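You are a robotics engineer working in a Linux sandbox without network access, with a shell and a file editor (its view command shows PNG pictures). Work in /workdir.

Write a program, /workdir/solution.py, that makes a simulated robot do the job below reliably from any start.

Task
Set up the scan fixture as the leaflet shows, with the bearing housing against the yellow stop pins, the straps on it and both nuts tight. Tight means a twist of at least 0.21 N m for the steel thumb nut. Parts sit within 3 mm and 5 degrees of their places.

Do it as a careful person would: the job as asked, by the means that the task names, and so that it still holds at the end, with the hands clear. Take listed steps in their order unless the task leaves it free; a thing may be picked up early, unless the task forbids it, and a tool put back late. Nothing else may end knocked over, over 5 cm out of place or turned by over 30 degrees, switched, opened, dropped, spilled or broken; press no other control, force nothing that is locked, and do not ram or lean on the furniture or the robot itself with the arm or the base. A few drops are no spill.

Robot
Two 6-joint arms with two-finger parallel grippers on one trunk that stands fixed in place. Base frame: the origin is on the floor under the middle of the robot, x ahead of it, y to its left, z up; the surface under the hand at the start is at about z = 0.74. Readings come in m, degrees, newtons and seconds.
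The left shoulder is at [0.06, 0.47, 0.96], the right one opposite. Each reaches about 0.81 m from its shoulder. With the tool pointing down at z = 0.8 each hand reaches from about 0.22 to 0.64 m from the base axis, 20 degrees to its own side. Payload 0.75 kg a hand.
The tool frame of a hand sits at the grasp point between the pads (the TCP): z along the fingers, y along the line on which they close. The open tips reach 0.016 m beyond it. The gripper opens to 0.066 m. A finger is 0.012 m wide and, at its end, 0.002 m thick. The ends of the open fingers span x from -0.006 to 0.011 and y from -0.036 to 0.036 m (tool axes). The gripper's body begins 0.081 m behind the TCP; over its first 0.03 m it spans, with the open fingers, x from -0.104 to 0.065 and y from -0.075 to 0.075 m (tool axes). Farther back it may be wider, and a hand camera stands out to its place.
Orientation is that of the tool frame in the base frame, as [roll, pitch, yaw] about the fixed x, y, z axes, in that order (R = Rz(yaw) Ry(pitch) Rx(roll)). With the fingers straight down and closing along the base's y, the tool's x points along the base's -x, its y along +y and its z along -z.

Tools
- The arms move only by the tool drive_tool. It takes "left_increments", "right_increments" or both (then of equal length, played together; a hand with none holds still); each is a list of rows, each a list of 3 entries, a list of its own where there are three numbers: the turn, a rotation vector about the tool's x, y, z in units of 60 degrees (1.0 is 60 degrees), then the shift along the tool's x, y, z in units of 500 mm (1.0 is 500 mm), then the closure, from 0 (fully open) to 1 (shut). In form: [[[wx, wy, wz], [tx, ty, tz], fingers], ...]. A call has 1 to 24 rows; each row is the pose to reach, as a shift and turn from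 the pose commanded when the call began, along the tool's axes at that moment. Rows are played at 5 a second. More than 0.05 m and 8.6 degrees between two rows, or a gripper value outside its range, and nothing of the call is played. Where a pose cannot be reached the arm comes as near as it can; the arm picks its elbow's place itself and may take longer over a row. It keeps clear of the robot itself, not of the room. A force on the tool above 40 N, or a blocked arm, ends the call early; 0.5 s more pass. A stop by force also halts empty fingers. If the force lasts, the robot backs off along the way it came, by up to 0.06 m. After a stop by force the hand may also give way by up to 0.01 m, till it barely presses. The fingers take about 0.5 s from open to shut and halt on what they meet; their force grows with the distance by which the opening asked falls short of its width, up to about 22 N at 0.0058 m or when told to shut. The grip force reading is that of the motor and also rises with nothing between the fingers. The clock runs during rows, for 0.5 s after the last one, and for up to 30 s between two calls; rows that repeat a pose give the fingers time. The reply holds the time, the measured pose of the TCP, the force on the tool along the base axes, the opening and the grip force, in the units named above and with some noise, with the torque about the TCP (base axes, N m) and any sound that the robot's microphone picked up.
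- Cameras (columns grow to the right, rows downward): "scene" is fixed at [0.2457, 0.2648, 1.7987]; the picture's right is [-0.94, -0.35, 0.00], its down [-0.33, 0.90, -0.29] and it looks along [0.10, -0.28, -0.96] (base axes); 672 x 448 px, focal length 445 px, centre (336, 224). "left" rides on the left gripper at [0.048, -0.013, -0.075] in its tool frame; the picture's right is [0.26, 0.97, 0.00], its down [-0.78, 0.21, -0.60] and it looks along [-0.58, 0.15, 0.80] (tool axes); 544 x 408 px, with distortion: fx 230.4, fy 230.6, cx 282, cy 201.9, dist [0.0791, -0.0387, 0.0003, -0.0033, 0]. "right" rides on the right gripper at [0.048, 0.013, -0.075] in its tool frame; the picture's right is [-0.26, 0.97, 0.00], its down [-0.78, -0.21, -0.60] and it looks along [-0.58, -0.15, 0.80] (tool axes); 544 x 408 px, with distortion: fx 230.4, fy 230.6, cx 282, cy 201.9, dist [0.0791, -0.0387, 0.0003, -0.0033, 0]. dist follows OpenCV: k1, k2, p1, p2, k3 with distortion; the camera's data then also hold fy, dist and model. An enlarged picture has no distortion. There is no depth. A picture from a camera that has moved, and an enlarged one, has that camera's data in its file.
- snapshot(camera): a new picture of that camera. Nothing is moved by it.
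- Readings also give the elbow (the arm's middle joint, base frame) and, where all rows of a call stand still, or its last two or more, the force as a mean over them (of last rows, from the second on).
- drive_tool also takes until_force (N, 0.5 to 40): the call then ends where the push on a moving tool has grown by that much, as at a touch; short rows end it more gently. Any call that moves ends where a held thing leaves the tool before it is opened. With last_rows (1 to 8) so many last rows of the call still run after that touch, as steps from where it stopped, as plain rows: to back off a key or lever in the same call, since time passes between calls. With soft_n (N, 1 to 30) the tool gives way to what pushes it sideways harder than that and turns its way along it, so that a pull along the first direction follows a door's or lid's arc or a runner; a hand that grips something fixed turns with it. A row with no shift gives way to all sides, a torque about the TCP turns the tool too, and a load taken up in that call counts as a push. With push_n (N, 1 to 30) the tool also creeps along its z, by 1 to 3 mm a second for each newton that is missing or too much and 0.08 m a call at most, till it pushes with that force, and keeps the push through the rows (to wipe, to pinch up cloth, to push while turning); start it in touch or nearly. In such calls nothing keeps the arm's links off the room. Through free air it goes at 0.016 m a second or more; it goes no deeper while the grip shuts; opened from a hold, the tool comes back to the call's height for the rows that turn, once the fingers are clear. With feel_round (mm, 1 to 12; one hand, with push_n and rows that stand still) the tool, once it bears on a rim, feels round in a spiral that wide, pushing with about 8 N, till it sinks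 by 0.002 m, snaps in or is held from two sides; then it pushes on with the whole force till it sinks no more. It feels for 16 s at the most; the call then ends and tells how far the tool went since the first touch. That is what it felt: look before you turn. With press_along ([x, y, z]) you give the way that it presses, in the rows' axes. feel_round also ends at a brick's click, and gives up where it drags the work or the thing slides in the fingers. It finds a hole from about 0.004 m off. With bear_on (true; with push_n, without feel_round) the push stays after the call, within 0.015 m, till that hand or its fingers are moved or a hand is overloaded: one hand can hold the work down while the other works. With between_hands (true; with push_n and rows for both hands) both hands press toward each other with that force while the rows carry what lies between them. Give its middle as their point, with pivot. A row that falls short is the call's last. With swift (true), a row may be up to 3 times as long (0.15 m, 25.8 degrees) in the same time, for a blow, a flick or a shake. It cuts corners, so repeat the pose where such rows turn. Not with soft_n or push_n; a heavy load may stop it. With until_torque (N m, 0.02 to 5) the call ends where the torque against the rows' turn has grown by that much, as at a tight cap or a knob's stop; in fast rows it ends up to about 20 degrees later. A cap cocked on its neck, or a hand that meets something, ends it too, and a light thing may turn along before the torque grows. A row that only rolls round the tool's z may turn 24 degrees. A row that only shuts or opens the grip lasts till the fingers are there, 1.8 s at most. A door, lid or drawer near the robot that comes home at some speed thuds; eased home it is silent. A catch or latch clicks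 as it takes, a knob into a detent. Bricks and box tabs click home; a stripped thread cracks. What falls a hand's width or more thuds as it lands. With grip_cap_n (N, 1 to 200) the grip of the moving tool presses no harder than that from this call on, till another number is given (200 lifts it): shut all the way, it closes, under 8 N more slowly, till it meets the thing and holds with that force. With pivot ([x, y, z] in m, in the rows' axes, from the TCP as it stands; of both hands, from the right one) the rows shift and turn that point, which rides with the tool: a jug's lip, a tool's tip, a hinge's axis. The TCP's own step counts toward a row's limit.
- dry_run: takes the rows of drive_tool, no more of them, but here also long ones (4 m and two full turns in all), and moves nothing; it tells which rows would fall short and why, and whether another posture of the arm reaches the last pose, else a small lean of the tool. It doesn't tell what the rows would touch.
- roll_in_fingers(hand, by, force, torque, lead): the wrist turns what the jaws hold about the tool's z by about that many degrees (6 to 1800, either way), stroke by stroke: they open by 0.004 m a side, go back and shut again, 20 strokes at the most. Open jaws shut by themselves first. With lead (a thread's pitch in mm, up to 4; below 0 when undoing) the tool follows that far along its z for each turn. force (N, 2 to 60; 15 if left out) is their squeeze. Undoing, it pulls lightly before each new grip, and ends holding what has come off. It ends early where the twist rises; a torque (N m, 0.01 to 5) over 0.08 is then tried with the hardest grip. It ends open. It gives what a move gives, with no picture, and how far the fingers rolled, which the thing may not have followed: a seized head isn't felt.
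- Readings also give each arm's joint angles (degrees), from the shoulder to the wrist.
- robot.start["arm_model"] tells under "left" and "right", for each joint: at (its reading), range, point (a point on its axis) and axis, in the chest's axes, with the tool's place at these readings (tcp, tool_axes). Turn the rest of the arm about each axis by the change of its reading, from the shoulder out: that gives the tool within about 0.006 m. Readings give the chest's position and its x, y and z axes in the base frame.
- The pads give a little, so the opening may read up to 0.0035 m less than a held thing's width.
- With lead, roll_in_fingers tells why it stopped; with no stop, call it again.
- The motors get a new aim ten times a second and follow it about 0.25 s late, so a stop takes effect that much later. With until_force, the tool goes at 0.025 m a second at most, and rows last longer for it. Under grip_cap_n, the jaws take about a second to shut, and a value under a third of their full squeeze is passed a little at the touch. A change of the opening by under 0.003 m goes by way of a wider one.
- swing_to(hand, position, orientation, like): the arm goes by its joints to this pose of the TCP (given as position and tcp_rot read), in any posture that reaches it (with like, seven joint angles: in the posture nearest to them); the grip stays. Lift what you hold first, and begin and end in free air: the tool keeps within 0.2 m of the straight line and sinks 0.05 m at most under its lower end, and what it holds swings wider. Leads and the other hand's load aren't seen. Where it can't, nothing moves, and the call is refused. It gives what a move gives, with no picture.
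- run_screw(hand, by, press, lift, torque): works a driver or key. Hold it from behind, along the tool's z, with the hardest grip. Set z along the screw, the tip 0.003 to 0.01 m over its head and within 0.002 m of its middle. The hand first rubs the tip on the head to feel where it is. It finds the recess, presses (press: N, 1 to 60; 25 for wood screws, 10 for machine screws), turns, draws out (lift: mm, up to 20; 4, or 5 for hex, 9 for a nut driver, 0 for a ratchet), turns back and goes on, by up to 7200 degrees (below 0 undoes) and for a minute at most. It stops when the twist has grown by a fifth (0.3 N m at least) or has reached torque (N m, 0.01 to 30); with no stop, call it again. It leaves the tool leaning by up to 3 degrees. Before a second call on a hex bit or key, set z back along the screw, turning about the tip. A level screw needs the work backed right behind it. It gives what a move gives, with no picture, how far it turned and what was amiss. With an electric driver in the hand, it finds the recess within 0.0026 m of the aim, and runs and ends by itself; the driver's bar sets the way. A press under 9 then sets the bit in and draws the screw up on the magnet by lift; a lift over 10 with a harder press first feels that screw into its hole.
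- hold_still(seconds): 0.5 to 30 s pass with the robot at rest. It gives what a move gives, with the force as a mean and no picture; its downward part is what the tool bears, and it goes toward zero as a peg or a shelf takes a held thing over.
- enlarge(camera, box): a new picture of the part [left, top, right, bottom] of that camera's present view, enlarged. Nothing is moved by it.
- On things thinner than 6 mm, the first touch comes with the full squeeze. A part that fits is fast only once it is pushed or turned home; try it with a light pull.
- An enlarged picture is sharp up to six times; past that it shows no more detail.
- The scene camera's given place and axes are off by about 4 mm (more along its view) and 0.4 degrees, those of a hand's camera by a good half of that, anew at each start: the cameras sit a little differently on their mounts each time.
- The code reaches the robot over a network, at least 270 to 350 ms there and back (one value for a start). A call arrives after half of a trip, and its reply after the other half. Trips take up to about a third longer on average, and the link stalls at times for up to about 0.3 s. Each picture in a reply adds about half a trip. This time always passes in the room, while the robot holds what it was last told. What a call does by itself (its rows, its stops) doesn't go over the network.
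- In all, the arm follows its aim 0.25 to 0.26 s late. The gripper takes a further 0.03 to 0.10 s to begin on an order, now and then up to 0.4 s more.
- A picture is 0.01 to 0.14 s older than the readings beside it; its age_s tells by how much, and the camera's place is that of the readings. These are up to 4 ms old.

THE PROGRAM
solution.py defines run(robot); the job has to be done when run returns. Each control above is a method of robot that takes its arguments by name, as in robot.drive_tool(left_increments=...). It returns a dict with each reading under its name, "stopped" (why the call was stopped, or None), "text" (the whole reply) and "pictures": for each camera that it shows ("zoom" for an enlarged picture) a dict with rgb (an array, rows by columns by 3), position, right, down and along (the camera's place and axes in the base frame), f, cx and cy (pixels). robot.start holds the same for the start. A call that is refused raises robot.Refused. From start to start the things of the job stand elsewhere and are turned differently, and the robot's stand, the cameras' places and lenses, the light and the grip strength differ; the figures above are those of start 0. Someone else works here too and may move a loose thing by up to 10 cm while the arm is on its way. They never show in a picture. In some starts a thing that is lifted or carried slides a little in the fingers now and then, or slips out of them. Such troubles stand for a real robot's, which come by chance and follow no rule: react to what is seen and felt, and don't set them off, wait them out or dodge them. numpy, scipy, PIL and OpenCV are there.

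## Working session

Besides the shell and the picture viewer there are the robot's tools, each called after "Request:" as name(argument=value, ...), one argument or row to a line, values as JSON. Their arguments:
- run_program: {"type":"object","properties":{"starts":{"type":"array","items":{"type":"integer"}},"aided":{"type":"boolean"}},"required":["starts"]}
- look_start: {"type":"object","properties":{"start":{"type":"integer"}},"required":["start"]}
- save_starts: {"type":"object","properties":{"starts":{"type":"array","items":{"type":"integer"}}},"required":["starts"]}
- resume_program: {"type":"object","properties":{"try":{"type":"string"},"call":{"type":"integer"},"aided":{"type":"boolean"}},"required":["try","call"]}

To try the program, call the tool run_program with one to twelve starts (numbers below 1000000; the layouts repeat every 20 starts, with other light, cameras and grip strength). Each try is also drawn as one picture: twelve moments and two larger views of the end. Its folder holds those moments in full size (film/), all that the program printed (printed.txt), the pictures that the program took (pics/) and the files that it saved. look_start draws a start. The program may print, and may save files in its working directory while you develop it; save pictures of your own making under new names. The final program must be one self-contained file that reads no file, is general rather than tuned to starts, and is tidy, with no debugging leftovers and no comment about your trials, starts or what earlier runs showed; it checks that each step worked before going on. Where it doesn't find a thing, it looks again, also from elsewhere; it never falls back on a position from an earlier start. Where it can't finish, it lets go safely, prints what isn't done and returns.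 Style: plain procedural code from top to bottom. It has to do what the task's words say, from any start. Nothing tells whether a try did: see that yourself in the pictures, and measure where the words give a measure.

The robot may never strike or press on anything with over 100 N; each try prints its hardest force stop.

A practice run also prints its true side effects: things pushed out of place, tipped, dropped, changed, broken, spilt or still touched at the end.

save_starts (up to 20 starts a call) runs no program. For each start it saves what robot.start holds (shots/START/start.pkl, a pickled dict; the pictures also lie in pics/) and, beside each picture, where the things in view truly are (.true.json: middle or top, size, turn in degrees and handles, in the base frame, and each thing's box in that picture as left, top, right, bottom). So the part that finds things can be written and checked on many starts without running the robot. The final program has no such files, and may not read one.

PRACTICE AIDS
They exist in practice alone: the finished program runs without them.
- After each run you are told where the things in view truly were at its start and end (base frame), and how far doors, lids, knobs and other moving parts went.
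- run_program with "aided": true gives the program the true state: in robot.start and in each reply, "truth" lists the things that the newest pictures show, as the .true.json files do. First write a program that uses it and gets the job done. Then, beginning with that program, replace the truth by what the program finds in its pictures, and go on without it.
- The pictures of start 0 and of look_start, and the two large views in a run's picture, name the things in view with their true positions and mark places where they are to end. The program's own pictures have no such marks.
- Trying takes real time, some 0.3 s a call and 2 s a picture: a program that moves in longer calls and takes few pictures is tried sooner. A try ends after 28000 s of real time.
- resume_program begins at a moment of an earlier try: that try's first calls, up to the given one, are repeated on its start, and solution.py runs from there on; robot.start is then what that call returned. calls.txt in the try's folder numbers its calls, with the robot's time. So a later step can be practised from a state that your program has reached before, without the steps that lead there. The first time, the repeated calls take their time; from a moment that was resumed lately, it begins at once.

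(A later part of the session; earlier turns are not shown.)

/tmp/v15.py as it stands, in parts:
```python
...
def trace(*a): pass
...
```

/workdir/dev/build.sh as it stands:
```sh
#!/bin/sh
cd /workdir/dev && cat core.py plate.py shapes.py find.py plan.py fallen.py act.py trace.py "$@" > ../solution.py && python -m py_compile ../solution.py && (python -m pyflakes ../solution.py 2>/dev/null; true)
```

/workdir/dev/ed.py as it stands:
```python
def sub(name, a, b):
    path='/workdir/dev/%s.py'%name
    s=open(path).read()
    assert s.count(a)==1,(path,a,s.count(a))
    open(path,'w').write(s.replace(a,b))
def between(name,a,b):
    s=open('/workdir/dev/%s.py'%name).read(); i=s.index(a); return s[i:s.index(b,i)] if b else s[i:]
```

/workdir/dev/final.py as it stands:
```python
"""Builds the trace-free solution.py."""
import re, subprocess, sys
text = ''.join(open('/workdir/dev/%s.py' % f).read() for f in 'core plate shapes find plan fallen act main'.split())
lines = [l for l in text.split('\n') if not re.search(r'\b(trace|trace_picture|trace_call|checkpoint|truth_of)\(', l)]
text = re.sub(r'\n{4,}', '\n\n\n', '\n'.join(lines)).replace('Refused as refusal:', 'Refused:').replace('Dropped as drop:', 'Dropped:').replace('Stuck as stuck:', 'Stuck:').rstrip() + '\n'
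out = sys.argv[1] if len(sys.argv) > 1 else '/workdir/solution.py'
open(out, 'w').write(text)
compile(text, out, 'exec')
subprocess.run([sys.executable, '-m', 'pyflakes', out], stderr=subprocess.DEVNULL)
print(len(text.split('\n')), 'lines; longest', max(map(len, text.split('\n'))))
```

```bash
cd /workdir && sed -n 1,420p dev/act.py
```

```text
# ---------------------------------------------------------------- going about and looking

CALIBRATION_VIEWS = ((0.44, 0.12, 0.92, 0, 0), (0.50, 0.12, 0.89, -25, 3), (0.54, 0.03, 0.89, 0, 32),
                     (0.60, 0.12, 0.89, -10, 28), (0.42, 0.03, 0.88, 40, 10), (0.45, 0.28, 0.90, -30, 10))
SURVEY_SPOTS = {'left': ((0.40, 0.21), (0.50, 0.27), (0.62, 0.28), (0.40, 0.34), (0.46, 0.12), (0.55, 0.42), (0.32, 0.1)),
                'right': ((0.38, -0.26), (0.50, -0.26), (0.62, -0.24), (0.57, -0.40), (0.66, -0.14), (0.70, -0.34),
                          (0.43, -0.42), (0.44, -0.14), (0.30, -0.33), (0.34, -0.05))}
SUPPLIES = {'left': ('standoff', 'button', 'housing'), 'right': ('post', 'pin', 'sleeve', 'strap', 'nut')}


def nearest_hand(place):
    return 'left' if place[1] >= 0 else 'right'


def held_pose(hand):
    place, axes = tool_pose(hand)
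    return place + axes @ S[hand]['grip'][0], axes @ S[hand]['grip'][1]


def note_grip(hand, pose):
    place, axes = tool_pose(hand)
    S[hand]['grip'] = (pose[0] - place) @ axes, axes.T @ pose[1]
    S[hand]['held']['pose'] = pose


def above_all(hand, pose):
    """The pose, raised until the hand and what it holds clear everything on the table."""
    points = gripper_points(FULL_OPENING)
    if S[hand]['held']:
        points = np.vstack([points, body_of(dict(S[hand]['held'], pose=S[hand]['grip']))])
    return raised(pose, max(CLEAR_HEIGHT + S['headroom'] - pose[0][2] - (points @ pose[1].T)[:, 2].min(), 0))


def fly(hand, pose, opening=None):
    """Takes the hand up, across and down to a pose."""
    arm = S[hand]
    for _ in range(3):
        if not arm['synced']:
            move(hand, above_all(hand, tool_pose(hand)))
            synchronise(hand)
        if opening is not None and abs(arm['opening'] - opening) > 0.002 and tool_pose(hand)[0][2] < CLEAR_HEIGHT:
            move(hand, above_all(hand, tool_pose(hand)))
        legs = (above_all(hand, tool_pose(hand)), 0.02), (above_all(hand, pose), 0.04), (pose, 0.015)
        if not follow(hand, way(hand, *legs), None if opening is None else 1 - opening / FULL_OPENING, learn=0.3):
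            return
    raise Trouble('the %s arm is blocked' % hand)


def go_home(hand):
    if not S[hand]['home']:
        fly(hand, (np.array([0.3, 0.42 * SIDE[hand], 1.0]), tool_axes(0, 0)))
        S[hand]['home'] = True


def travel(hand, pose, opening=None):
    """Takes the hand to a pose over the table, with the other hand out of the way."""
    go_home(OTHER[hand])
    S[hand]['home'] = False
    fly(hand, pose, opening)


def calibrate_fingers(hand):
    fits = []
    for x, y, turn in ((0.3, 0.42, 0), (0.3, 0.42, -0.7), (0.3, 0.3, 0.5), (0.36, 0.42, 1.2)):
        fly(hand, (np.array([x, y * SIDE[hand], 1.0]), tool_axes(turn * SIDE[hand], 0)), FULL_OPENING)
        fits.append(find_fingers(photograph(hand, [130, 80, 430, 305])))
        trace('fingers', hand, round(fits[-1][0], 2), (S[hand]['mount'][0] - fits[-1][1][0]) * 1000)
        if fits[-1][0] > 0.52:
            break
    S[hand]['seen_mount'] = max(fits, key=lambda fit: fit[0])[1]
    S[hand]['home'] = len(fits) < 3


def calibrate(hand):
    side = SIDE[hand]
    for x, y, z, turn, lean in CALIBRATION_VIEWS * 2:
        place = np.array([x, y * side, z])
        travel(hand, (place, tool_axes(bearing(hand, place) + np.radians(turn) * side, np.radians(lean))))
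        learn_from_plate(photograph(hand), rough=True)
        if len(S[hand]['views']) == len(CALIBRATION_VIEWS):
            return
    if len(S[hand]['views']) < 3:
        raise Trouble('the %s camera does not find the hole plate' % hand)


def face(hand, spot, turn, least_lean, distance):
    """Turns the hand's camera to a spot, from this far off and with the hand turned so far from its bearing."""
    offset, axes = S[hand]['mount']
    ray = axes @ unit(np.array([0, -0.4, 1]))
    for share, lean in itertools.product((1, 0.6, 0.3), np.radians(np.arange(least_lean, 45, 2))):
        tool = tool_axes(bearing(hand, spot) + turn * share, lean)
        pose = above_all(hand, (spot - tool @ (offset + ray * distance), tool))
        if strain(joints_for(hand, *pose)) < 0.7:
            break
    travel(hand, pose, FULL_OPENING)


def views_of(hand, points, margin):
    """Enlarged pictures of these points from three sides."""
    pictures = []
    for turn, lean in ((-1.0, 12), (1.0, 12), (0, -12)):
        face(hand, points.mean(0), turn * SIDE[hand], lean, 0.19)
        pictures.append(close_up(hand, points, margin))
    return pictures


def look_over(hand, spot, kinds, turn=0.0):
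    """Looks down on a spot of the table and takes stock of these kinds of part round it."""
    spot = np.r_[spot[:2], RACK]
    face(hand, spot, turn, -12, 0.26)
    for box in ([0, 0, 300, 225], [244, 0, 544, 225], [130, 110, 430, 335]):
        picture = photograph(hand, box)
        for kind in kinds:
            if kind != 'housing':
                take_stock(picture, kind, spot)
    if 'housing' in kinds:
        take_stock(photograph(hand), 'housing', spot)


def survey(hand, kinds, turns=(0, 0.5, -0.5)):
    """Looks over one side of the table until all parts of these kinds are found."""
    for turn, spot in itertools.product(turns, SURVEY_SPOTS[hand]):
        if any(missing(kind) for kind in kinds):
            look_over(hand, spot, kinds, turn)


def search(kind, spots):
    """Looks round these spots for a part that may lie in any pose."""
    best, height = dict(match=0.0), RACK + 0.05 * (kind == 'housing')
    for count, spot in enumerate(np.clip(spots, [0.28, -0.55, height], [0.7, 0.55, height])):
        pictures = views_of(nearest_hand(spot), spot[None], 0.14 if kind == 'housing' else 0.08)
        part = find_fallen(pictures, kind, spot, 0.075)
        trace('search', kind, spot * 1000, part['pose'][0] * 1000, round(part['match'], 2))
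        if part['match'] > 0.37:
            body = body_of(part)
            part = find_fallen(views_of(nearest_hand(body.mean(0)), body, 0.025), kind, body.mean(0), 0.02)
            trace('   closer', part['pose'][0] * 1000, part['pose'][1][:, 2], round(part['match'], 2), truth_of(None, kind))
            best = max(best, part, key=lambda fit: fit['match'])
        if best['match'] > (max(0.62 - 0.02 * count, 0.53) if count + 1 < len(spots) else 0.45):
            return S['things'].append(best)


def find_again(kind):
    """Looks for a part of this kind that is not where it was: where it seems to be, then in widening rings."""
    place, S['lost'], known = S['lost_at'], False, set(map(id, loose(kind)))
    look_over(nearest_hand(place), place, [kind])
    hints = [part for part in loose(kind) if id(part) not in known]
    for part in hints:
        forget(part)
    search(kind, [part['pose'][0] for part in hints] + [place, *(place + circle(6) * 0.12), *(place + circle(12) * 0.23)])
    for hand in sorted(SIDE, key=lambda hand: hand != nearest_hand(place)):
        survey(hand, [kind], (0,))


def lose(part):
    S.update(lost=True, lost_at=part['pose'][0], headroom=0.025 * (part['kind'] == 'housing'))
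    forget(part)


# ---------------------------------------------------------------- taking parts

def settle(hand, pose, across, height, tries):
    """Corrects the tool's place until it is within these distances, across and in height. Returns what is left."""
    miss = tool_pose(hand)[0] - pose[0]
    for _ in range(tries):
        trace('   miss', miss * 1000)
        if np.hypot(*miss[:2]) < across and abs(miss[2]) < height:
            break
        move(hand, pose, 0.004, learn=0.3)
        miss = tool_pose(hand)[0] - pose[0]
    return miss


def shut_on(hand, kind):
    """Shuts the jaws. Returns whether they stand as they do with such a part between them."""
    send(hand, [S[hand]['aim']], 1.0)
    trace('   shut', round(S[hand]['opening'] * 1000, 1))
    return -0.005 < S[hand]['opening'] - 2 * SHAPES[kind]['radius'] < 0.004


def release(hand, kind):
    """Lets go without a jerk and lifts the hand straight off."""
    pose = tool_pose(hand)
    S[hand].update(held=None, load=0.0)
    if kind == 'housing':
        set_opening(hand, opening_for(kind))
    else:
        follow(hand, [S[hand]['q']], 1 - opening_for(kind) / FULL_OPENING, rest=3)
    move(hand, raised(pose, 0.04), 0.008)


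def hover(hand, part, axes):
    pose = grip_pose(part['kind'], part['pose'], axes)
    travel(hand, raised(pose, max(body_of(part)[:, 2].max() + 0.028 - pose[0][2], 0.035)), opening_for(part['kind']))


def grasp(hand, part, axes):
    """Goes down on the part and grips it. Returns whether it is between the fingers."""
    kind, pose = part['kind'], grip_pose(part['kind'], part['pose'], axes)
    follow(hand, way(hand, (raised(pose, 0.02), 0.01), (pose, 0.005)), learn=0.3)
    if settle(hand, pose, 0.0018, 0.0011, 4)[2] > 0.004 or not shut_on(hand, kind):
        trace('   no grip', (tool_pose(hand)[0] - pose[0]) * 1000)
        S['failed_grips'].append(pose)
        release(hand, kind)
        return False
    S[hand].update(held=part, load=0.4 * (kind == 'housing'))
    place, axes = tool_pose(hand)
    note_grip(hand, (part['pose'][0] - axes[:, 1] * ((part['pose'][0] - place) @ axes[:, 1]), part['pose'][1]))
    return True


def take(hand, part, axes):
    """Looks at the part from close by, grips it and lifts it free. Returns whether that has worked."""
    kind, (place, turned) = part['kind'], part['pose']
    hover(hand, part, axes)
    found = confirm(close_up(hand, body_of(part), 0.012), part, 0.008)
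    if not found and np.linalg.norm(place - S['doubted']) > 0.004:
        trace('not there', kind)
        S['doubted'] = place
        lose(part)
        return False
    part.update(found or {})
    trace('take', hand, kind, 'lean %.0f' % np.degrees(np.arccos(-axes[2, 2])), 'at', place * 1000, 'moved', (part['pose'][0] - place) * 1000, round(part['match'], 2))
    if not grasp(hand, part, part['pose'][1] @ turned.T @ axes):
        if not found or part.get('fallen'):
            lose(part)
        return False
    move(hand, raised(tool_pose(hand), rise_for(kind, part['pose']) + 0.012), 0.005)
    return True


def nudge(part):
    """Pushes a part that cannot be gripped as it lies over or into the open, with the shut fingertips."""
    hand, pose, stroke = plan_nudge(part)
    trace('nudge', hand, pose[0] * 1000, stroke * 1000)
    travel(hand, raised(pose, 0.035), 0.0)
    move(hand, raised(pose, 0.012), 0.005, learn=0.3)
    settle(hand, raised(pose, 0.012), 0.0015, 0.0015, 3)
    follow(hand, way(hand, (pose, 0.002), ((pose[0] + stroke, pose[1]), 0.003)))
    move(hand, raised(tool_pose(hand), 0.04), 0.008)
    part['pose'] = part['pose'][0] + unit(stroke) * 0.03, part['pose'][1]


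def look_at_held(hand, floor=0.0):
    """Measures how the part sits in the fingers."""
    part = S[hand]['held']
    part['pose'] = held_pose(hand)
    picture = close_up(hand, body_of(part), 0.012)
    place, axes = tool_pose(hand)
    pivot, level = place + axes[:, 2] * GRIPS[part['kind']][2], about_z(heading_of(axes))
    boxy = SHAPES[part['kind']]['box'] is not None
    found = dict(part, match=0.4)
    for slide, tilt, swivel in ((0.002, 0.04, 0.06), (0.004, 0.1, 0.3), (0.012, 0.12, 0.15), (0.008, 0.5, 0.3)):
        spread = [slide, 0.0015, slide, 0.01, tilt, swivel if boxy else 0.003]
        fitted = locate([picture], part, spread, floor, level, pivot)
        trace('   in hand', (fitted['pose'][0] - part['pose'][0]) @ level * 1000, np.degrees(rotvec(fitted['pose'][1] @ part['pose'][1].T) @ level), round(fitted['match'], 2))
        if fitted['match'] > found['match'] + 0.04:
            found = fitted
        if found['match'] > 0.7:
            break
    note_grip(hand, found['pose'])


# ---------------------------------------------------------------- setting parts

def tool_for(hand, pose, like):
    """The tool pose that gives the held part this pose; for a round part, the one with axes most like the given."""
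    offset, axes = S[hand]['grip']
    tool = pose[1] @ axes.T
    if SHAPES[S[hand]['held']['kind']]['box'] is None:
        tool = Rotation.align_vectors(pose[1][:, 2], like @ axes[:, 2])[0].as_matrix() @ like
    return pose[0] - tool @ offset, tool


def offsets(kind, pose, seat):
    """How far a pose is from a seat: across, in height, and in angle."""
    angle = np.arccos(np.clip(pose[1][:, 2] @ seat[1][:, 2], -1, 1))
    if SHAPES[kind]['box'] is not None:
        angle = max(angle, abs(wrap(yaw_of(pose) - yaw_of(seat), np.pi / 2 if kind == 'housing' else 2 * np.pi)))
    return np.array([np.linalg.norm((pose[0] - seat[0])[:2]), pose[0][2] - seat[0][2], angle])


def sits(part, seat):
    return part['match'] > 0.5 and (offsets(part['kind'], part['pose'], seat) < [0.003, 0.0025, np.radians(3.2)]).all()


def thread(hand, seat, like, shift):
    """Feeds the held part into its hole or over its stud. Returns whether it has gone in."""
    entry = raised(seat, rise_for(S[hand]['held']['kind'], seat))
    pose = tool_for(hand, (entry[0] + shift, entry[1]), like)
    move(hand, raised(pose, 0.004), 0.003, learn=0.3)
    settle(hand, raised(pose, 0.004), 0.0009, 0.003, 2)
    move(hand, raised(pose, -0.003), 0.0012, force=-2 * UP)
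    trace('   fed', (held_pose(hand)[0] - entry[0]) * 1000, S['reply'][hand + '_ft_force'])
    return held_pose(hand)[0][2] - entry[0][2] < -0.0025


def press_home(hand, seat, like, forces):
    """Pushes the held part down on its seat, harder if it does not get there."""
    for force in forces:
        move(hand, raised(tool_for(hand, seat, like), -0.0005), 0.004, force=-force * UP)
        trace('   pressed', (held_pose(hand)[0] - seat[0]) * 1000, S['reply'][hand + '_ft_force'])
        if held_pose(hand)[0][2] - seat[0][2] < 0.0015:
            return


def insert(hand, seat, like):
    """Puts the held part into its hole or over its stud, and sees that it is there before it is let go."""
    kind = S[hand]['held']['kind']
    rise = rise_for(kind, seat)
    shifts = [np.zeros(3)] * 3 + list(circle(6)[[0, 3, 1, 4, 2, 5]] * 0.0012) + list(circle(4) * 0.0022)
    for attempt, shift in enumerate(shifts):
        if thread(hand, seat, like, shift):
            if kind != 'nut':
                press_home(hand, seat, like, (5, 10))
            look_at_held(hand, seat[0][2])
            trace('   held off', offsets(kind, held_pose(hand), seat) * [1000, 1000, 57.3])
            if (offsets(kind, held_pose(hand), seat) < [0.004, max(rise - 0.003, 0.004), 0.2]).all():
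                return level_out(hand, seat, like)
        elif attempt % 3 != 1:
            continue
        move(hand, tool_for(hand, raised(seat, rise + 0.006), like), 0.003)
        look_at_held(hand)
    raise Stuck('the %s does not go in' % kind)


def level_out(hand, seat, like):
    """Corrects what is left of the turn and the height of a part that is on its seat and still held."""
    kind = S[hand]['held']['kind']
    for _ in range(3):
        _, height, angle = offsets(kind, held_pose(hand), seat)
        if kind == 'nut' or (height < 0.002 and (kind != 'strap' or angle < np.radians(2))):
            return
        move(hand, tool_for(hand, raised(seat, 0.003), like), 0.003)
        press_home(hand, seat, like, (5, 10))
        look_at_held(hand, seat[0][2])


def inspect(hand, part, pose):
    """Measures a part that was let go in this pose, from more sides if it doesn't seem to be there."""
    kind = part['kind']
    part['pose'] = pose
    rise = rise_for(kind, pose)
    swivel = 1e-6 if SHAPES[kind]['box'] is None and stands(pose) else 0.15
    spread = [0.0015, 0.0015, 0.004, 0.04, 0.04, swivel] if rise else [0.006, 0.006, 0.0005, 1e-6, 1e-6, swivel]
    found = locate([close_up(hand, body_of(part), 0.008)], part, spread, floor_under(kind, pose))
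    trace('   sits', (found['pose'][0] - pose[0]) * 1000, np.degrees(rotvec(found['pose'][1] @ pose[1].T)), round(found['match'], 2))
    if not (sits(found, pose) if rise else found['match'] > 0.6):
        pictures = views_of(hand, body_of(part), 0.015)
        spread = [0.002, 0.002, 0.004, 0.08, 0.08, 2 * swivel] if rise else [0.008, 0.008, 0.003, 0.2, 0.2, 2 * swivel]
        found = max((locate(pictures, dict(part, pose=raised(pose, height)), spread, floor_under(kind, pose), instead=part)
                     for height in np.arange(0, rise + 0.001, 0.006)), key=lambda fit: fit['match'])
        trace('   SITS AGAIN', (found['pose'][0] - pose[0]) * 1000, np.degrees(rotvec(found['pose'][1] @ pose[1].T)), round(found['match'], 2))
    part.update(found, pose=pose if rise and sits(found, pose) else found['pose'])
    if found['match'] < 0.5:
        lose(part)


def set_down(hand, end, like):
    """Carries the held part to its end, puts it there and looks at the result."""
    part = S[hand]['held']
    kind, rise = part['kind'], rise_for(part['kind'], end)
    if kind == 'housing':
        return set_housing(hand, end)
    gripped = S[hand]['grip'][1]
    travel(hand, tool_for(hand, raised(end, rise + 0.018), like))
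    learn_from_plate(photograph(hand))
    look_at_held(hand)
    if np.linalg.norm(rotvec(S[hand]['grip'][1] @ gripped.T)) > 0.2:
        like = cheapest_grip(hand, part, end, S[hand]['grip'][1].T)[1]
        if like is None:
            raise Stuck('the %s has turned in the fingers' % kind)
        travel(hand, tool_for(hand, raised(end, rise + 0.018), like))
    if rise:
        insert(hand, end, like)
    else:
        press_home(hand, end, like, (1.5, 3))
    release(hand, kind)
    inspect(hand, part, end)


def lay_down(hand):
    """Lays the held part on the freest spot of the table as it is held, and lets go of it."""
    part, (place, axes) = S[hand]['held'], tool_pose(hand)
    spots = [part['origin']] if part['kind'] == 'housing' else np.insert(TABLE_SPOTS, 2, TABLE, axis=1)
    spot = max(spots, key=lambda spot: room_round(spot[None], part, TABLE))
    axes = about_z(bearing(hand, spot) - bearing(hand, place)) @ axes
    body = body_of(dict(part, pose=S[hand]['grip'])) @ axes.T
    lowest = min(body[:, 2].min(), (gripper_points(FULL_OPENING) @ axes.T)[:, 2].min() - 0.002)
    pose = np.r_[spot[:2] - body.mean(0)[:2], TABLE - lowest], axes
    try:
        travel(hand, raised(pose, 0.02))
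        move(hand, pose, 0.003)
    except Dropped:
        pass
    part['pose'] = held_pose(hand)
    release(hand, part['kind'])
    lose(part)


# ---------------------------------------------------------------- the housing

def pin_gaps(pose):
    """How far the housing's flange in this pose is from each stop pin; below zero it leans on the pin."""
    pins = (np.array([hole(*cell) for cell in PIN_CELLS]) - pose[0]) @ pose[1]
    return np.abs(pins[:, :2]).max(1) - SHAPES['housing']['box'][1, 0] - SHAPES['pin']['radius']


def against_pins(pose, play, lean):
    return -lean < pin_gaps(pose).min() and pin_gaps(pose).max() < play


def lower_housing(hand, seat):
    """Sets the held housing down against the pins, anew until the readings show it there; dragging would tip the rests."""
    aim, level = np.zeros(3), held_pose(hand)[0][2]
    for attempt in range(16):
        pose = tool_for(hand, upright(np.r_[seat[0][:2] + aim[:2], level], yaw_of(seat) + aim[2]), None)
        legs = (raised(tool_pose(hand), 0.005), 0.002), (raised(pose, 0.005), 0.002), (raised(pose, -0.001), 0.0015)
```

```bash
cd /workdir && sed -n 420,680p dev/act.py; cat dev/trace.py; cat dev/digest.py; cat /tmp/y3.py
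```

```text
        legs = (raised(tool_pose(hand), 0.005), 0.002), (raised(pose, 0.005), 0.002), (raised(pose, -0.001), 0.0015)
        follow(hand, way(hand, *legs), force=-4 * UP)
        held = held_pose(hand)
        trace('   hop', (held[0] - seat[0]) * 1000, round(np.degrees(yaw_of(held) - yaw_of(seat)), 2), pin_gaps(held) * 1000, S['reply'][hand + '_ft_force'])
        if held[0][2] > level + 0.004:
            aim[:2] -= 0.002
        elif against_pins(held, -0.0001 + 0.00005 * attempt, 0.0012 + 0.00005 * attempt):
            break
        else:
            aim -= 0.5 * np.r_[(held[0] - seat[0])[:2], wrap(yaw_of(held) - yaw_of(seat))]
        aim = np.clip(aim, [-0.006, -0.006, -0.04], [0.003, 0.003, 0.04])
    return held


def measure_housing(hand, part):
    """Fits the housing to pictures from above, each placed by the plate's marks round it."""
    pictures = []
    for turn in (-0.5, 0.5):
        face(hand, part['pose'][0] + [0.02, 0.02, 0], turn, -12, 0.22)
        pictures.append(photograph(hand))
        learn_from_plate(pictures[-1])
    part.update(locate(pictures, part, [0.004, 0.004, 0.0003, 1e-6, 1e-6, 0.05], part['pose'][0][2]))
    trace('   housing', part['pose'][0] * 1000, round(np.degrees(yaw_of(part['pose'])), 2), pin_gaps(part['pose']) * 1000, round(part['match'], 2), truth_of(hand, 'housing'))


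def land_housing(hand, seat):
    """Lowers the held housing on the buttons, a little short of the pins."""
    short = seat[0] - [0.006, 0.006, 0], seat[1]
    for _ in range(4):
        travel(hand, tool_for(hand, raised(short, 0.04), None))
        look_at_held(hand)
        move(hand, tool_for(hand, raised(short, 0.025), None), 0.005, learn=0.3)
        move(hand, tool_for(hand, short, None), 0.003, force=-2 * UP)
        look_at_held(hand)
        trace('   down', (held_pose(hand)[0] - short[0]) * 1000, offsets('housing', held_pose(hand), short)[2] * 57.3)
        if (offsets('housing', held_pose(hand), short) < [0.01, 0.004, 0.07]).all():
            return
    raise Stuck('the housing does not come down on the buttons')


def set_housing(hand, seat):
    """Puts the held housing on the buttons and against the pins, and sets it again until the pictures show it there."""
    part = S[hand]['held']
    land_housing(hand, seat)
    axes, error = tool_pose(hand)[1], np.zeros(6)
    for attempt in range(9):
        believed = lower_housing(hand, seat)
        release(hand, 'housing')
        part['pose'] = upright(np.r_[believed[0][:2], seat[0][2]], yaw_of(believed))
        measure_housing(hand, part)
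        if part['match'] < 0.5:
            return lose(part)
        if against_pins(part['pose'], 0.0007 + 0.0001 * attempt, 0.002 + 0.0001 * attempt):
            return part.update(state='set')
        error += 0.4 * pose_gap(part['pose'], believed) * [1, 1, 0, 0, 0, 1]
        hover(hand, part, axes)
        if not grasp(hand, part, axes):
            return
        look_at_held(hand)
        note_grip(hand, shifted(upright(held_pose(hand)[0], yaw_of(held_pose(hand))), error))
    raise Trouble('the housing does not come to lie against the pins')


# ---------------------------------------------------------------- the nuts

NUT_GRIP = 0.0235
NUT_OPENING = 0.042
STROKE = 2.6
EDGE_GRIP = 0.0045
TIGHT = 0.40


def roll_to(hand, angle, rest=0, **options):
    """Turns the wrist alone until its joint's aim is this angle."""
    return send(hand, [np.r_[S[hand]['aim'][:5], angle]] * (1 + rest), **options)


def twist(hand):
    """The torque with which the hand turns clockwise."""
    return S['reply'][hand + '_wrist_torque'][2]


def nut_pose(hand, seat, angle, aside=0.0):
    """The tool pose on the nut with the wrist's joint at this angle; the hand leans a little if the reach needs it."""
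    for lean in np.radians(np.arange(6)):
        axes = tool_axes(bearing(hand, seat[0]), lean) @ about_z(-SIDE[hand] * angle)
        pose = seat[0] + UP * (NUT_GRIP - 0.012) - axes @ [-aside, 0, 0.012], axes
        if strain(joints_for(hand, *pose)) < 0.65:
            break
    return pose


def grip_nut(hand, seat, angle, aside=0.0):
    """Turns the open hand over the nut and grips it, with its axis on the stud or so far aside along the pads."""
    pose = nut_pose(hand, seat, angle, aside)
    for _ in range(5):
        move(hand, raised(tool_pose(hand), max(pose[0][2] + 0.022 - tool_pose(hand)[0][2], 0)), 0.01)
        synchronise(hand)
        roll_to(hand, joints_for(hand, *pose)[5])
        follow(hand, way(hand, (raised(pose, 0.02), 0.005), (pose, 0.005)), learn=0.3)
        if np.abs(settle(hand, pose, 0.0012, 0.0015, 6)).max() < 0.0027:
            if not shut_on(hand, 'nut'):
                raise Dropped('the nut is not between the fingers')
            return
        S[hand]['synced'] = False
    raise Trouble('the hand does not come to rest round the nut')


def run_down(hand, seat, height):
    """Turns a nut that stands so high over its seat, stroke by stroke, until it resists.

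    The hand bears on the nut until the thread has drawn it down, and never lets it go higher up than it took it."""
    clockwise = -SIDE[hand]
    for _ in range(14):
        grip_nut(hand, raised(seat, 0.4 * max(height, 0)), -clockwise * STROKE)
        gripped = tool_pose(hand)
        if height > NUT_TRAVEL - 0.0015:
            follow(hand, [S[hand]['q']], force=-8 * UP)
        resists = roll_to(hand, clockwise * STROKE, until_torque=0.12) or twist(hand) > 0.22
        rise = tool_pose(hand)[0][2] - gripped[0][2]
        trace('   stroke', round(np.degrees(S[hand]['q'][5])), twist(hand), S[hand]['opening'], (tool_pose(hand)[0] - seat[0]) * 1000)
        if rise > 0.0015:
            move(hand, (gripped[0], tool_pose(hand)[1]), 0.002, force=-5 * UP)
            trace('   LOWERED', (tool_pose(hand)[0] - seat[0]) * 1000)
        else:
            height -= 0.001
        set_opening(hand, NUT_OPENING)
        if resists:
            return


def pinch_up(hand, seat):
    """Twists the nut with the pads' edges in its knurl, which holds more than their faces. Returns the most torque."""
    twists = [0.0]
    grip_nut(hand, seat, 0, EDGE_GRIP)
    while len(twists) < 8 and twists[-1] < TIGHT + 0.05 and S[hand]['opening'] > 0.0245:
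        roll_to(hand, S[hand]['aim'][5] - SIDE[hand] * np.radians(4), 1)
        twists.append(twist(hand))
    trace('   bite', np.array(twists), (seat[0] - tool_pose(hand)[0]) @ tool_pose(hand)[1] * 1000, S['reply'][hand + '_ft_force'], truth_of(hand, 'nut', seat[0]))
    set_opening(hand, NUT_OPENING)
    return max(twists)


def tighten(hand, nut, seat):
    """Screws a nut on its stud down until it has twice borne the torque of a tight nut. Returns whether it is tight."""
    travel(hand, raised(nut_pose(hand, seat, 0), 0.03), NUT_OPENING)
    torques = []
    try:
        while len(torques) < 6 and sum(torque >= TIGHT for torque in torques) < 2:
            if max(torques[-2:], default=0) < 0.2:
                run_down(hand, seat, 0 if torques else nut['pose'][0][2] - seat[0][2])
            torques.append(pinch_up(hand, seat))
    except Dropped:
        trace('NUT GONE')
    release(hand, 'nut')
    inspect(hand, nut, seat)
    return max(torques, default=0) > TIGHT - 0.07 and nut['match'] >= 0.5 and nut['pose'][0][2] < seat[0][2] + 0.004


def check_strap(hand):
    """Sees that the strap under this hand's nut still points as it should."""
    strap = next(thing for thing in S['things'] if thing['kind'] == 'strap' and nearest_hand(thing['pose'][0]) == hand)
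    pictures = views_of(hand, body_of(strap), 0.015)
    found = locate(pictures, strap, [0.002, 0.002, 0.002, 0.04, 0.08, 0.3], strap['pose'][0][2])
    turn = wrap(yaw_of(found['pose']) - yaw_of(strap['pose']))
    trace('   strap', round(np.degrees(turn), 1), round(found['match'], 2))
    if found['match'] < 0.35 or abs(turn) > np.radians(5.5):
        raise Trouble('the strap has turned under its nut')


# ---------------------------------------------------------------- the job

def carry(part, hand, take_axes, put_axes, end):
    """Takes a part to its end. If it slips out or cannot be seated, it is left to be looked for."""
    part.setdefault('origin', part['pose'][0])
    try:
        if take(hand, part, take_axes):
            set_down(hand, end, put_axes)
    except Dropped as drop:
        trace('DROPPED', drop, held_pose(hand)[0] * 1000)
        part['pose'] = held_pose(hand)
        release(hand, part['kind'])
        if part['kind'] != 'housing' and np.linalg.norm((part['pose'][0] - end[0])[:2]) < 0.01:
            inspect(hand, part, end)
        else:
            lose(part)
        checkpoint((part['kind'], 'dropped'))
    except Stuck as stuck:
        trace('STUCK', stuck)
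        lay_down(hand)


def fit(kind, seat):
    """Brings a part of this kind to its seat, and returns it."""
    for _ in range(24):
        if S['lost'] or not loose(kind):
            find_again(kind)
        parts = [part for part in loose(kind) if 'fallen' in part or 'origin' in part] or loose(kind)
        if not parts:
            raise Trouble('a %s cannot be found' % kind)
        if kind == 'housing':
            yaw = yaw_of(parts[0]['pose'])
            seat = upright(seat[0], yaw - wrap(yaw, np.pi / 2))
        route = plan_route(parts, seat)
        if not route:
            if parts[0].get('fallen'):
                nudge(parts[0])
            lose(parts[0])
            continue
        part = route[0]
        carry(*route)
        if part['state'] == 'set' or (part['pose'] is seat and sits(part, seat)):
            part['state'], S['headroom'] = 'set', 0.0
            return part
    raise Trouble('the %s could not be set' % kind)


def fasten(start):
    """Puts a nut on the start of its thread and tightens it; one that comes off or tilts is put on anew."""
    hand, seat, nut = nearest_hand(start[0]), raised(start, -NUT_TRAVEL), fit('nut', start)
    for _ in range(4):
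        checkpoint('tighten')
        if tighten(hand, nut, seat):
            return check_strap(hand)
        if nut['match'] < 0.5 or (offsets('nut', nut['pose'], start) > [0.003, 0.0025, 0.1]).any():
            nut['state'] = 'loose'
            nut = fit('nut', start)
    raise Trouble('the nut does not screw down tight')


def prepare():
    """Calibrates both arms and notes where the parts are."""
    note_fixed_things()
    for hand in SIDE:
        calibrate_fingers(hand)
    for hand in SIDE:
        calibrate(hand)
        survey(hand, SUPPLIES[hand])
        note_rack(SUPPLIES[hand][:2])
        for part in [part for kind in SUPPLIES[hand][2:] for part in loose(kind)]:
            if block_gaps(part['pose'][0][None] + UP * 0.002).min() < 0.001:
                forget(part)
        survey(hand, SUPPLIES[hand][2:])


def withdraw():
    """Lays down what the hands still hold and takes them clear of the work."""
    for hand in sorted(SIDE, key=lambda hand: S[hand]['home']):
        if S[hand]['held']:
            lay_down(hand)
        go_home(hand)

import pickle, copy, os, time
T0 = time.time()
LOG, CALLS, CKPT = [], [], []
np.set_printoptions(precision=2, suppress=True, linewidth=200)
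TRACE = open('trace.txt', 'w')
def trace(*a):
    print('%6.1f' % S['reply']['t'], *a, file=TRACE, flush=True)
def trace_picture(p, reply):
    S['last_truth'] = {'truth': reply.get('truth', [])}
    LOG.append({k: v for k, v in p.items() if k not in ('image', 'hidden')})
    LOG[-1]['t'] = S['reply']['t']; LOG[-1]['truth'] = reply.get('truth'); LOG[-1]['tag'] = S.get('tag')
    if p['camera'] in SIDE: LOG[-1]['arm'] = {k: S[p['camera']].get(k) for k in ('errors', 'mount', 'seen_mount', 'grip')}; LOG[-1]['held'] = [i for i, t in enumerate(S['things']) if t is S[p['camera']]['held']]
    LOG[-1]['things'] = [dict(t) for t in S['things']]; LOG[-1]['blocks'] = list(S['blocks'])
def trace_call(h):
    r = S['reply']; CALLS.append(dict(t=r['t'], hand=h, aim=S[h]['aim'], q=S[h]['q'], force=r[h + '_ft_force'], torque=r[h + '_wrist_torque'], load=S[h]['load'], bias=S[h]['bias'], opening=S[h]['opening']))
    for line in r['text'].split('\n'):
        if 'sound' in line.lower() or 'heard' in line.lower(): trace('SOUND', line)
class Counted:
    def __init__(self, robot): self.robot, self.n, self.start, self.Refused = robot, 0, robot.start, robot.Refused
    def __getattr__(self, name):
        def call(**k):
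            self.n += 1
            return getattr(self.robot, name)(**k)
        return call
def checkpoint(label):
    state = copy.deepcopy({k: v for k, v in S.items() if k not in ('robot', 'reply')})
    CKPT.append(dict(label=label, n=S['robot'].n, t=S['reply']['t'], state=state, reply={k: v for k, v in S['reply'].items() if k not in ('pictures', 'truth')}))
    trace('== checkpoint', len(CKPT) - 1, label, 'call', S['robot'].n)
def restore(robot, run, index):
    c = pickle.load(open('/workdir/runs/%s/ckpt.pkl' % run, 'rb'))[index]
    S.clear(); S.update(c['state'], robot=robot, reply=c['reply']); robot.n = c['n']
    return c['label']
def run(robot):
    try: main(Counted(robot))
    except Exception:
        import traceback; traceback.print_exc(file=TRACE); print('EXCEPTION')
    finally:
        trace('wall', time.time() - T0, 'cpu', time.process_time())
        for name, data in (('calls', CALLS), ('log', LOG), ('ckpt', CKPT)): pickle.dump(data, open(name + '.pkl', 'wb'))
NAMES = {'housing': 'housing', 'nut': 'nut', 'strap': 'strap', 'sleeve': 'sleeve', 'pin': 'stop pin', 'post': 'post', 'standoff': 'standoff', 'button': 'button'}
def truth_of(camera, kind, near=None):
    if 'truth' not in S['robot'].start: return ''
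    r = S['robot'].snapshot(camera=camera) if near is not None else S['last_truth']
    return [(t['centre'], t['yaw'], t.get('tilt')) for t in r.get('truth', []) if NAMES[kind] in t['name'] and (near is None or np.linalg.norm(np.subtract(t['centre'], near)[:2]) < 0.012)]
import sys,re,glob
for r in sorted(glob.glob('/workdir/runs/%s_start*'%sys.argv[1]),key=lambda r:int(r.split('start')[-1])):
    out=[];cur=None
    for l in open(r+'/trace.txt'):
        w=l.split()
        if len(w)<2: continue
        m=re.search(r"checkpoint \d+ \((\d+), '(\w+)'",l)
        if m or w[1]=='wall':
            if cur and re.search('[A-Z!]',cur[2]): out.append('%s@%d+%d:%s'%(cur[0],cur[1],float(w[0])-cur[1],cur[2]))
            if m: cur=[m.group(2),float(w[0]),'']
            continue
        if not cur: continue
        c={'DROPPED':'D' if 'INJ' in l else 'N','search':'s','closer':'c','nudge':'U','take':'t','STUCK':'K','TROUBLE':'!','SITS':'A','fed':'f','hop':'h','housing':'m'}.get(w[1],'')
        if w[1]=='no': c='G'
        if w[1]=='not': c='M'
        if w[1]=='stopped' and 'force' in l: c='F'
        if c=='c':
            z=re.findall(r'\[([^\]]*)\]',l)[1].split(); import math; c='c(%d,%s)'%(round(math.degrees(math.acos(max(-1,min(1,float(z[2])))))),re.search(r'\] (-?[0-9.]+) ',l.split('closer')[1]).group(1)[1:])
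        cur[2]+=c
    print(r.split('start')[-1],' '.join(out))
import sys; sys.path.insert(0,'/workdir/dev'); sys.path.insert(0,'/tmp')
from y1 import *
import re
pre=sys.argv[1]
for run in sorted(glob.glob(f'/workdir/runs/{pre}_*')):
    run=run.split('/')[-1]
    C=rows(run,0,9999); T=np.array([c['t'] for c in C])
    line=''; n=0
    for l in open(f'/workdir/runs/{run}/trace.txt'):
        w=l.split()
        if len(w)<2: continue
        if 'tighten' in l and 'checkpoint' in l:
            if line: print(line)
            line=run[-3:]+':'; n=0
        if not line: continue
        if w[1]=='miss': n+=1
        if w[1]=='shut':
            c=C[np.abs(T-float(w[0])).argmin()]; h=c['hand']; z=(tool_pose(h,c['q'])[0][2]-0.8093)*1000; q3=np.degrees(c['q'][2])
        if w[1]=='stroke':
            v=re.findall(r'\[([-0-9. e+]+)\]',l)[0].split(); line+=' %d|%.0f%+.0f'%(n,z,float(v[2])-z); n=0
        if w[1]=='bite':
            v=re.findall(r'\[([-0-9. e+]+)\]',l); line+=' b%d|%.0f:%d'%(n,z,100*max(map(float,v[0].split()))); n=0
        if w[1]=='strap': print(line,'q3 %.0f'%q3); line=''
    if line: print(line)
```

```bash
cd /workdir; cat dev/mock.py
```

```text
"""Offline dry run of the control flow: ideal arm, stubbed vision."""
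import sys, os, pickle, numpy as np
os.makedirs('/tmp/mock', exist_ok=True); os.chdir('/tmp/mock')
exec(open('/workdir/solution.py').read())
class Refused(Exception): pass
class Mock:
    Refused = Refused
    def __init__(self, s):
        self.start = pickle.load(open('/workdir/shots/%d/start.pkl' % s, 'rb')); self.t = 0; self.start['truth'] = []
        self.cmd = {h: (np.array(self.start[h + '_position']), Rotation.from_euler('xyz', self.start[h + '_tcp_rot'], degrees=True).as_matrix()) for h in SIDE}
        self.open = {h: 0.066 for h in SIDE}; self.tw = 0; self.turned = 0; self.minq5 = 9
    def q(self, h):
        q = nominal_joints(h, *self.cmd[h]); return q + (droop(h, q)[0] - S[h]['bias'] if S.get(h, {}).get('aim') is not None else 0)
    def reply(self, stopped=None):
        r = dict(t=self.t, stopped=stopped, text='', pictures={})
        for h in SIDE:
            q = self.q(h); p, R = chain(h, q)[:2]
            r.update({h + '_position': p, h + '_tcp_rot': Rotation.from_matrix(R).as_euler('xyz', degrees=True), h + '_opening': self.open[h], h + '_joint angles': np.insert(np.degrees(q), 2, 0), h + '_ft_force': [0, 0, 0], h + '_wrist_torque': [0, 0, self.tw]})
        return r
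    def drive_tool(self, left_increments=None, right_increments=None, until_torque=None, **k):
        h = 'left' if left_increments else 'right'; rows = left_increments or right_increments
        assert 1 <= len(rows) <= 24
        p0, R0 = self.cmd[h]; last = (p0, R0)
        for w, t, g in rows:
            new = p0 + R0 @ np.array(t) * 0.5, R0 @ rot(np.radians(np.array(w) * 60))
            turn = rotvec(last[1].T @ new[1])
            assert np.linalg.norm(new[0] - last[0]) < 0.05 and np.degrees(np.linalg.norm(turn)) < (24 if np.hypot(*turn[:2]) < 1e-3 else 8.6) and 0 <= g <= 1
            q = nominal_joints(h, *new); self.minq5 = min(self.minq5, q[4])
            if q[4] > 2.2 or q[4] < 0.15 or abs(q[5]) > 3.1 or abs(q[3]) > 3.1 or np.abs(q - nominal_joints(h, *last)).max() > 0.6: print('JOINTS', S.get('tag'), np.degrees(q))
            last = new
        self.cmd[h] = last; self.t += 0.2 * len(rows) + 0.9
        near = S[h]['held'] or min(S['things'], key=lambda t: np.linalg.norm(t['pose'][0] + t['pose'][1][:, 2] * GRIPS.get(t['kind'], [9])[0] - tool_pose(h)[0]), default=None)
        self.open[h] = (1 - g) * 0.066 if g < 1 else 2 * SHAPES[near['kind']]['radius'] - 0.001
        self.turned += bool(until_torque); self.tw = 0.5 if self.turned % 8 == 0 and self.turned else 0.1
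        return self.reply('torque' if until_torque and self.turned % 8 == 0 else None)
    def swing_to(self, hand, position, orientation):
        self.cmd[hand] = np.array(position), Rotation.from_euler('xyz', orientation, degrees=True).as_matrix(); self.t += 1.5; return self.reply()
    def hold_still(self, seconds): return self.reply()
    def snapshot(self, camera, box=None):
        p = dict(self.start['pictures'][camera]); self.t += 0.6
        if box: assert 0 <= box[0] < box[2] <= p['rgb'].shape[1] + 1e-6 and 0 <= box[1] < box[3] <= p['rgb'].shape[0] + 1e-6, box
        if camera in SIDE:
            P, R = chain(camera, self.q(camera))[:2]; o, A = S[camera]['mount']; A = R @ A
            p.update(position=P + R @ o, right=A[:, 0], down=A[:, 1], along=A[:, 2])
        return dict(self.reply(), pictures={camera: p, 'zoom': p})
    enlarge = snapshot
s = int(sys.argv[1]); state = pickle.load(open('/workdir/runs/012_start%d/ckpt.pkl' % s, 'rb'))[0]['state']
_locate = locate
def locate(pictures, part, *a, **k):
    _locate(pictures, part, *a, **k); return dict(part, match=0.9)
def learn_from_plate(p, rough=False): S[p['camera']]['views'].append(0); return True
def find_fingers(p): return 0.6, S[p['camera']]['mount']
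def looks_right(*a): return True
def take_stock(p, kind, middle):
    if not S.get('got ' + kind): S['things'] += [t for t in state['things'] if t['kind'] == kind]; S['got ' + kind] = 1
_droop, _follow = droop, follow
def droop(h, q): return _droop(h, q)[0], np.zeros(6)
def follow(*a, force=None, **k): return _follow(*a, force=None if force is None else force * 0, **k)
if len(sys.argv) > 2: exec(sys.argv[2])
m = Mock(s); run(m); print('t', m.t, 'min q5', m.minq5)
```

```bash
cd /workdir/dev && python - <<'E'
from ed import *
sub('act', "        trace('NUT GONE')\n", "        trace('NUT GONE')\n        pass\n")
E
sed -i "s/m=re.search(r\"checkpoint \\\\d+ \\\\((\\\\d+), '(\\\\w+)'\",l)/m=re.search(r\"checkpoint \\\\d+ \\\\((\\\\d+), '(\\\\w+)'\",l)/" digest.py
cd /workdir && python dev/final.py /tmp/final_test.py && dev/build.sh e12.py && time python dev/mock.py 0 && tail -30 /tmp/mock/trace.txt
```

```text
1973 lines; longest 128
t 1353.799999999999 min q5 0.27449826211748063
1276.6    in hand [0. 0. 0.] [0. 0. 0.] 0.9
1280.1    miss [-0.01 -0.02 -0.05]
1283.0    fed [-0.01 -0.02 -3.05] [0, 0, 0]
1285.3    pressed [-0.01 -0.02 -0.56] [0, 0, 0]
1285.3    in hand [0. 0. 0.] [0. 0. 0.] 0.9
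1285.3    held off [ 0.03 -0.56  0.01]
1290.3    sits [0. 0. 0.] [0. 0. 0.] 0.9
1290.3 == checkpoint 20 (18, 'post') call 615
1295.0 take right post lean 27 at [ 394.92 -202.5   761.01] moved [0. 0. 0.] 0.9
1298.3    miss [-0.02 -0.01 -0.01]
1299.4    shut 23.0
1306.4    in hand [0. 0. 0.] [0. 0. 0.] 0.9
1309.9    miss [-0.01 -0.   -0.01]
1312.8    fed [-0.02 -0.   -3.01] [0, 0, 0]
1315.1    pressed [-0.02 -0.01 -0.52] [0, 0, 0]
1315.1    in hand [0. 0. 0.] [0. 0. 0.] 0.9
1315.1    held off [ 0.02 -0.52  0.01]
1320.1    sits [0. 0. 0.] [0. 0. 0.] 0.9
1320.1 == checkpoint 21 (19, 'post') call 630
1324.6 take right post lean 0 at [ 381.38 -248.74  761.  ] moved [0. 0. 0.] 0.9
1327.9    miss [-0.02 -0.01 -0.01]
1329.0    shut 23.0
1335.6    in hand [0. 0. 0.] [0. 0. 0.] 0.9
1339.1    miss [-0.01 -0.01  0.  ]
1342.0    fed [-0.01 -0.01 -3.  ] [0, 0, 0]
1344.3    pressed [-0.01 -0.01 -0.51] [0, 0, 0]
1344.3    in hand [0. 0. 0.] [0. 0. 0.] 0.9
1344.3    held off [ 0.02 -0.51  0.  ]
1349.3    sits [0. 0. 0.] [0. 0. 0.] 0.9
1353.8 wall 51.49458074569702 cpu 51.719497903
real	0m52.003s
user	0m51.068s
sys	0m0.761s
```

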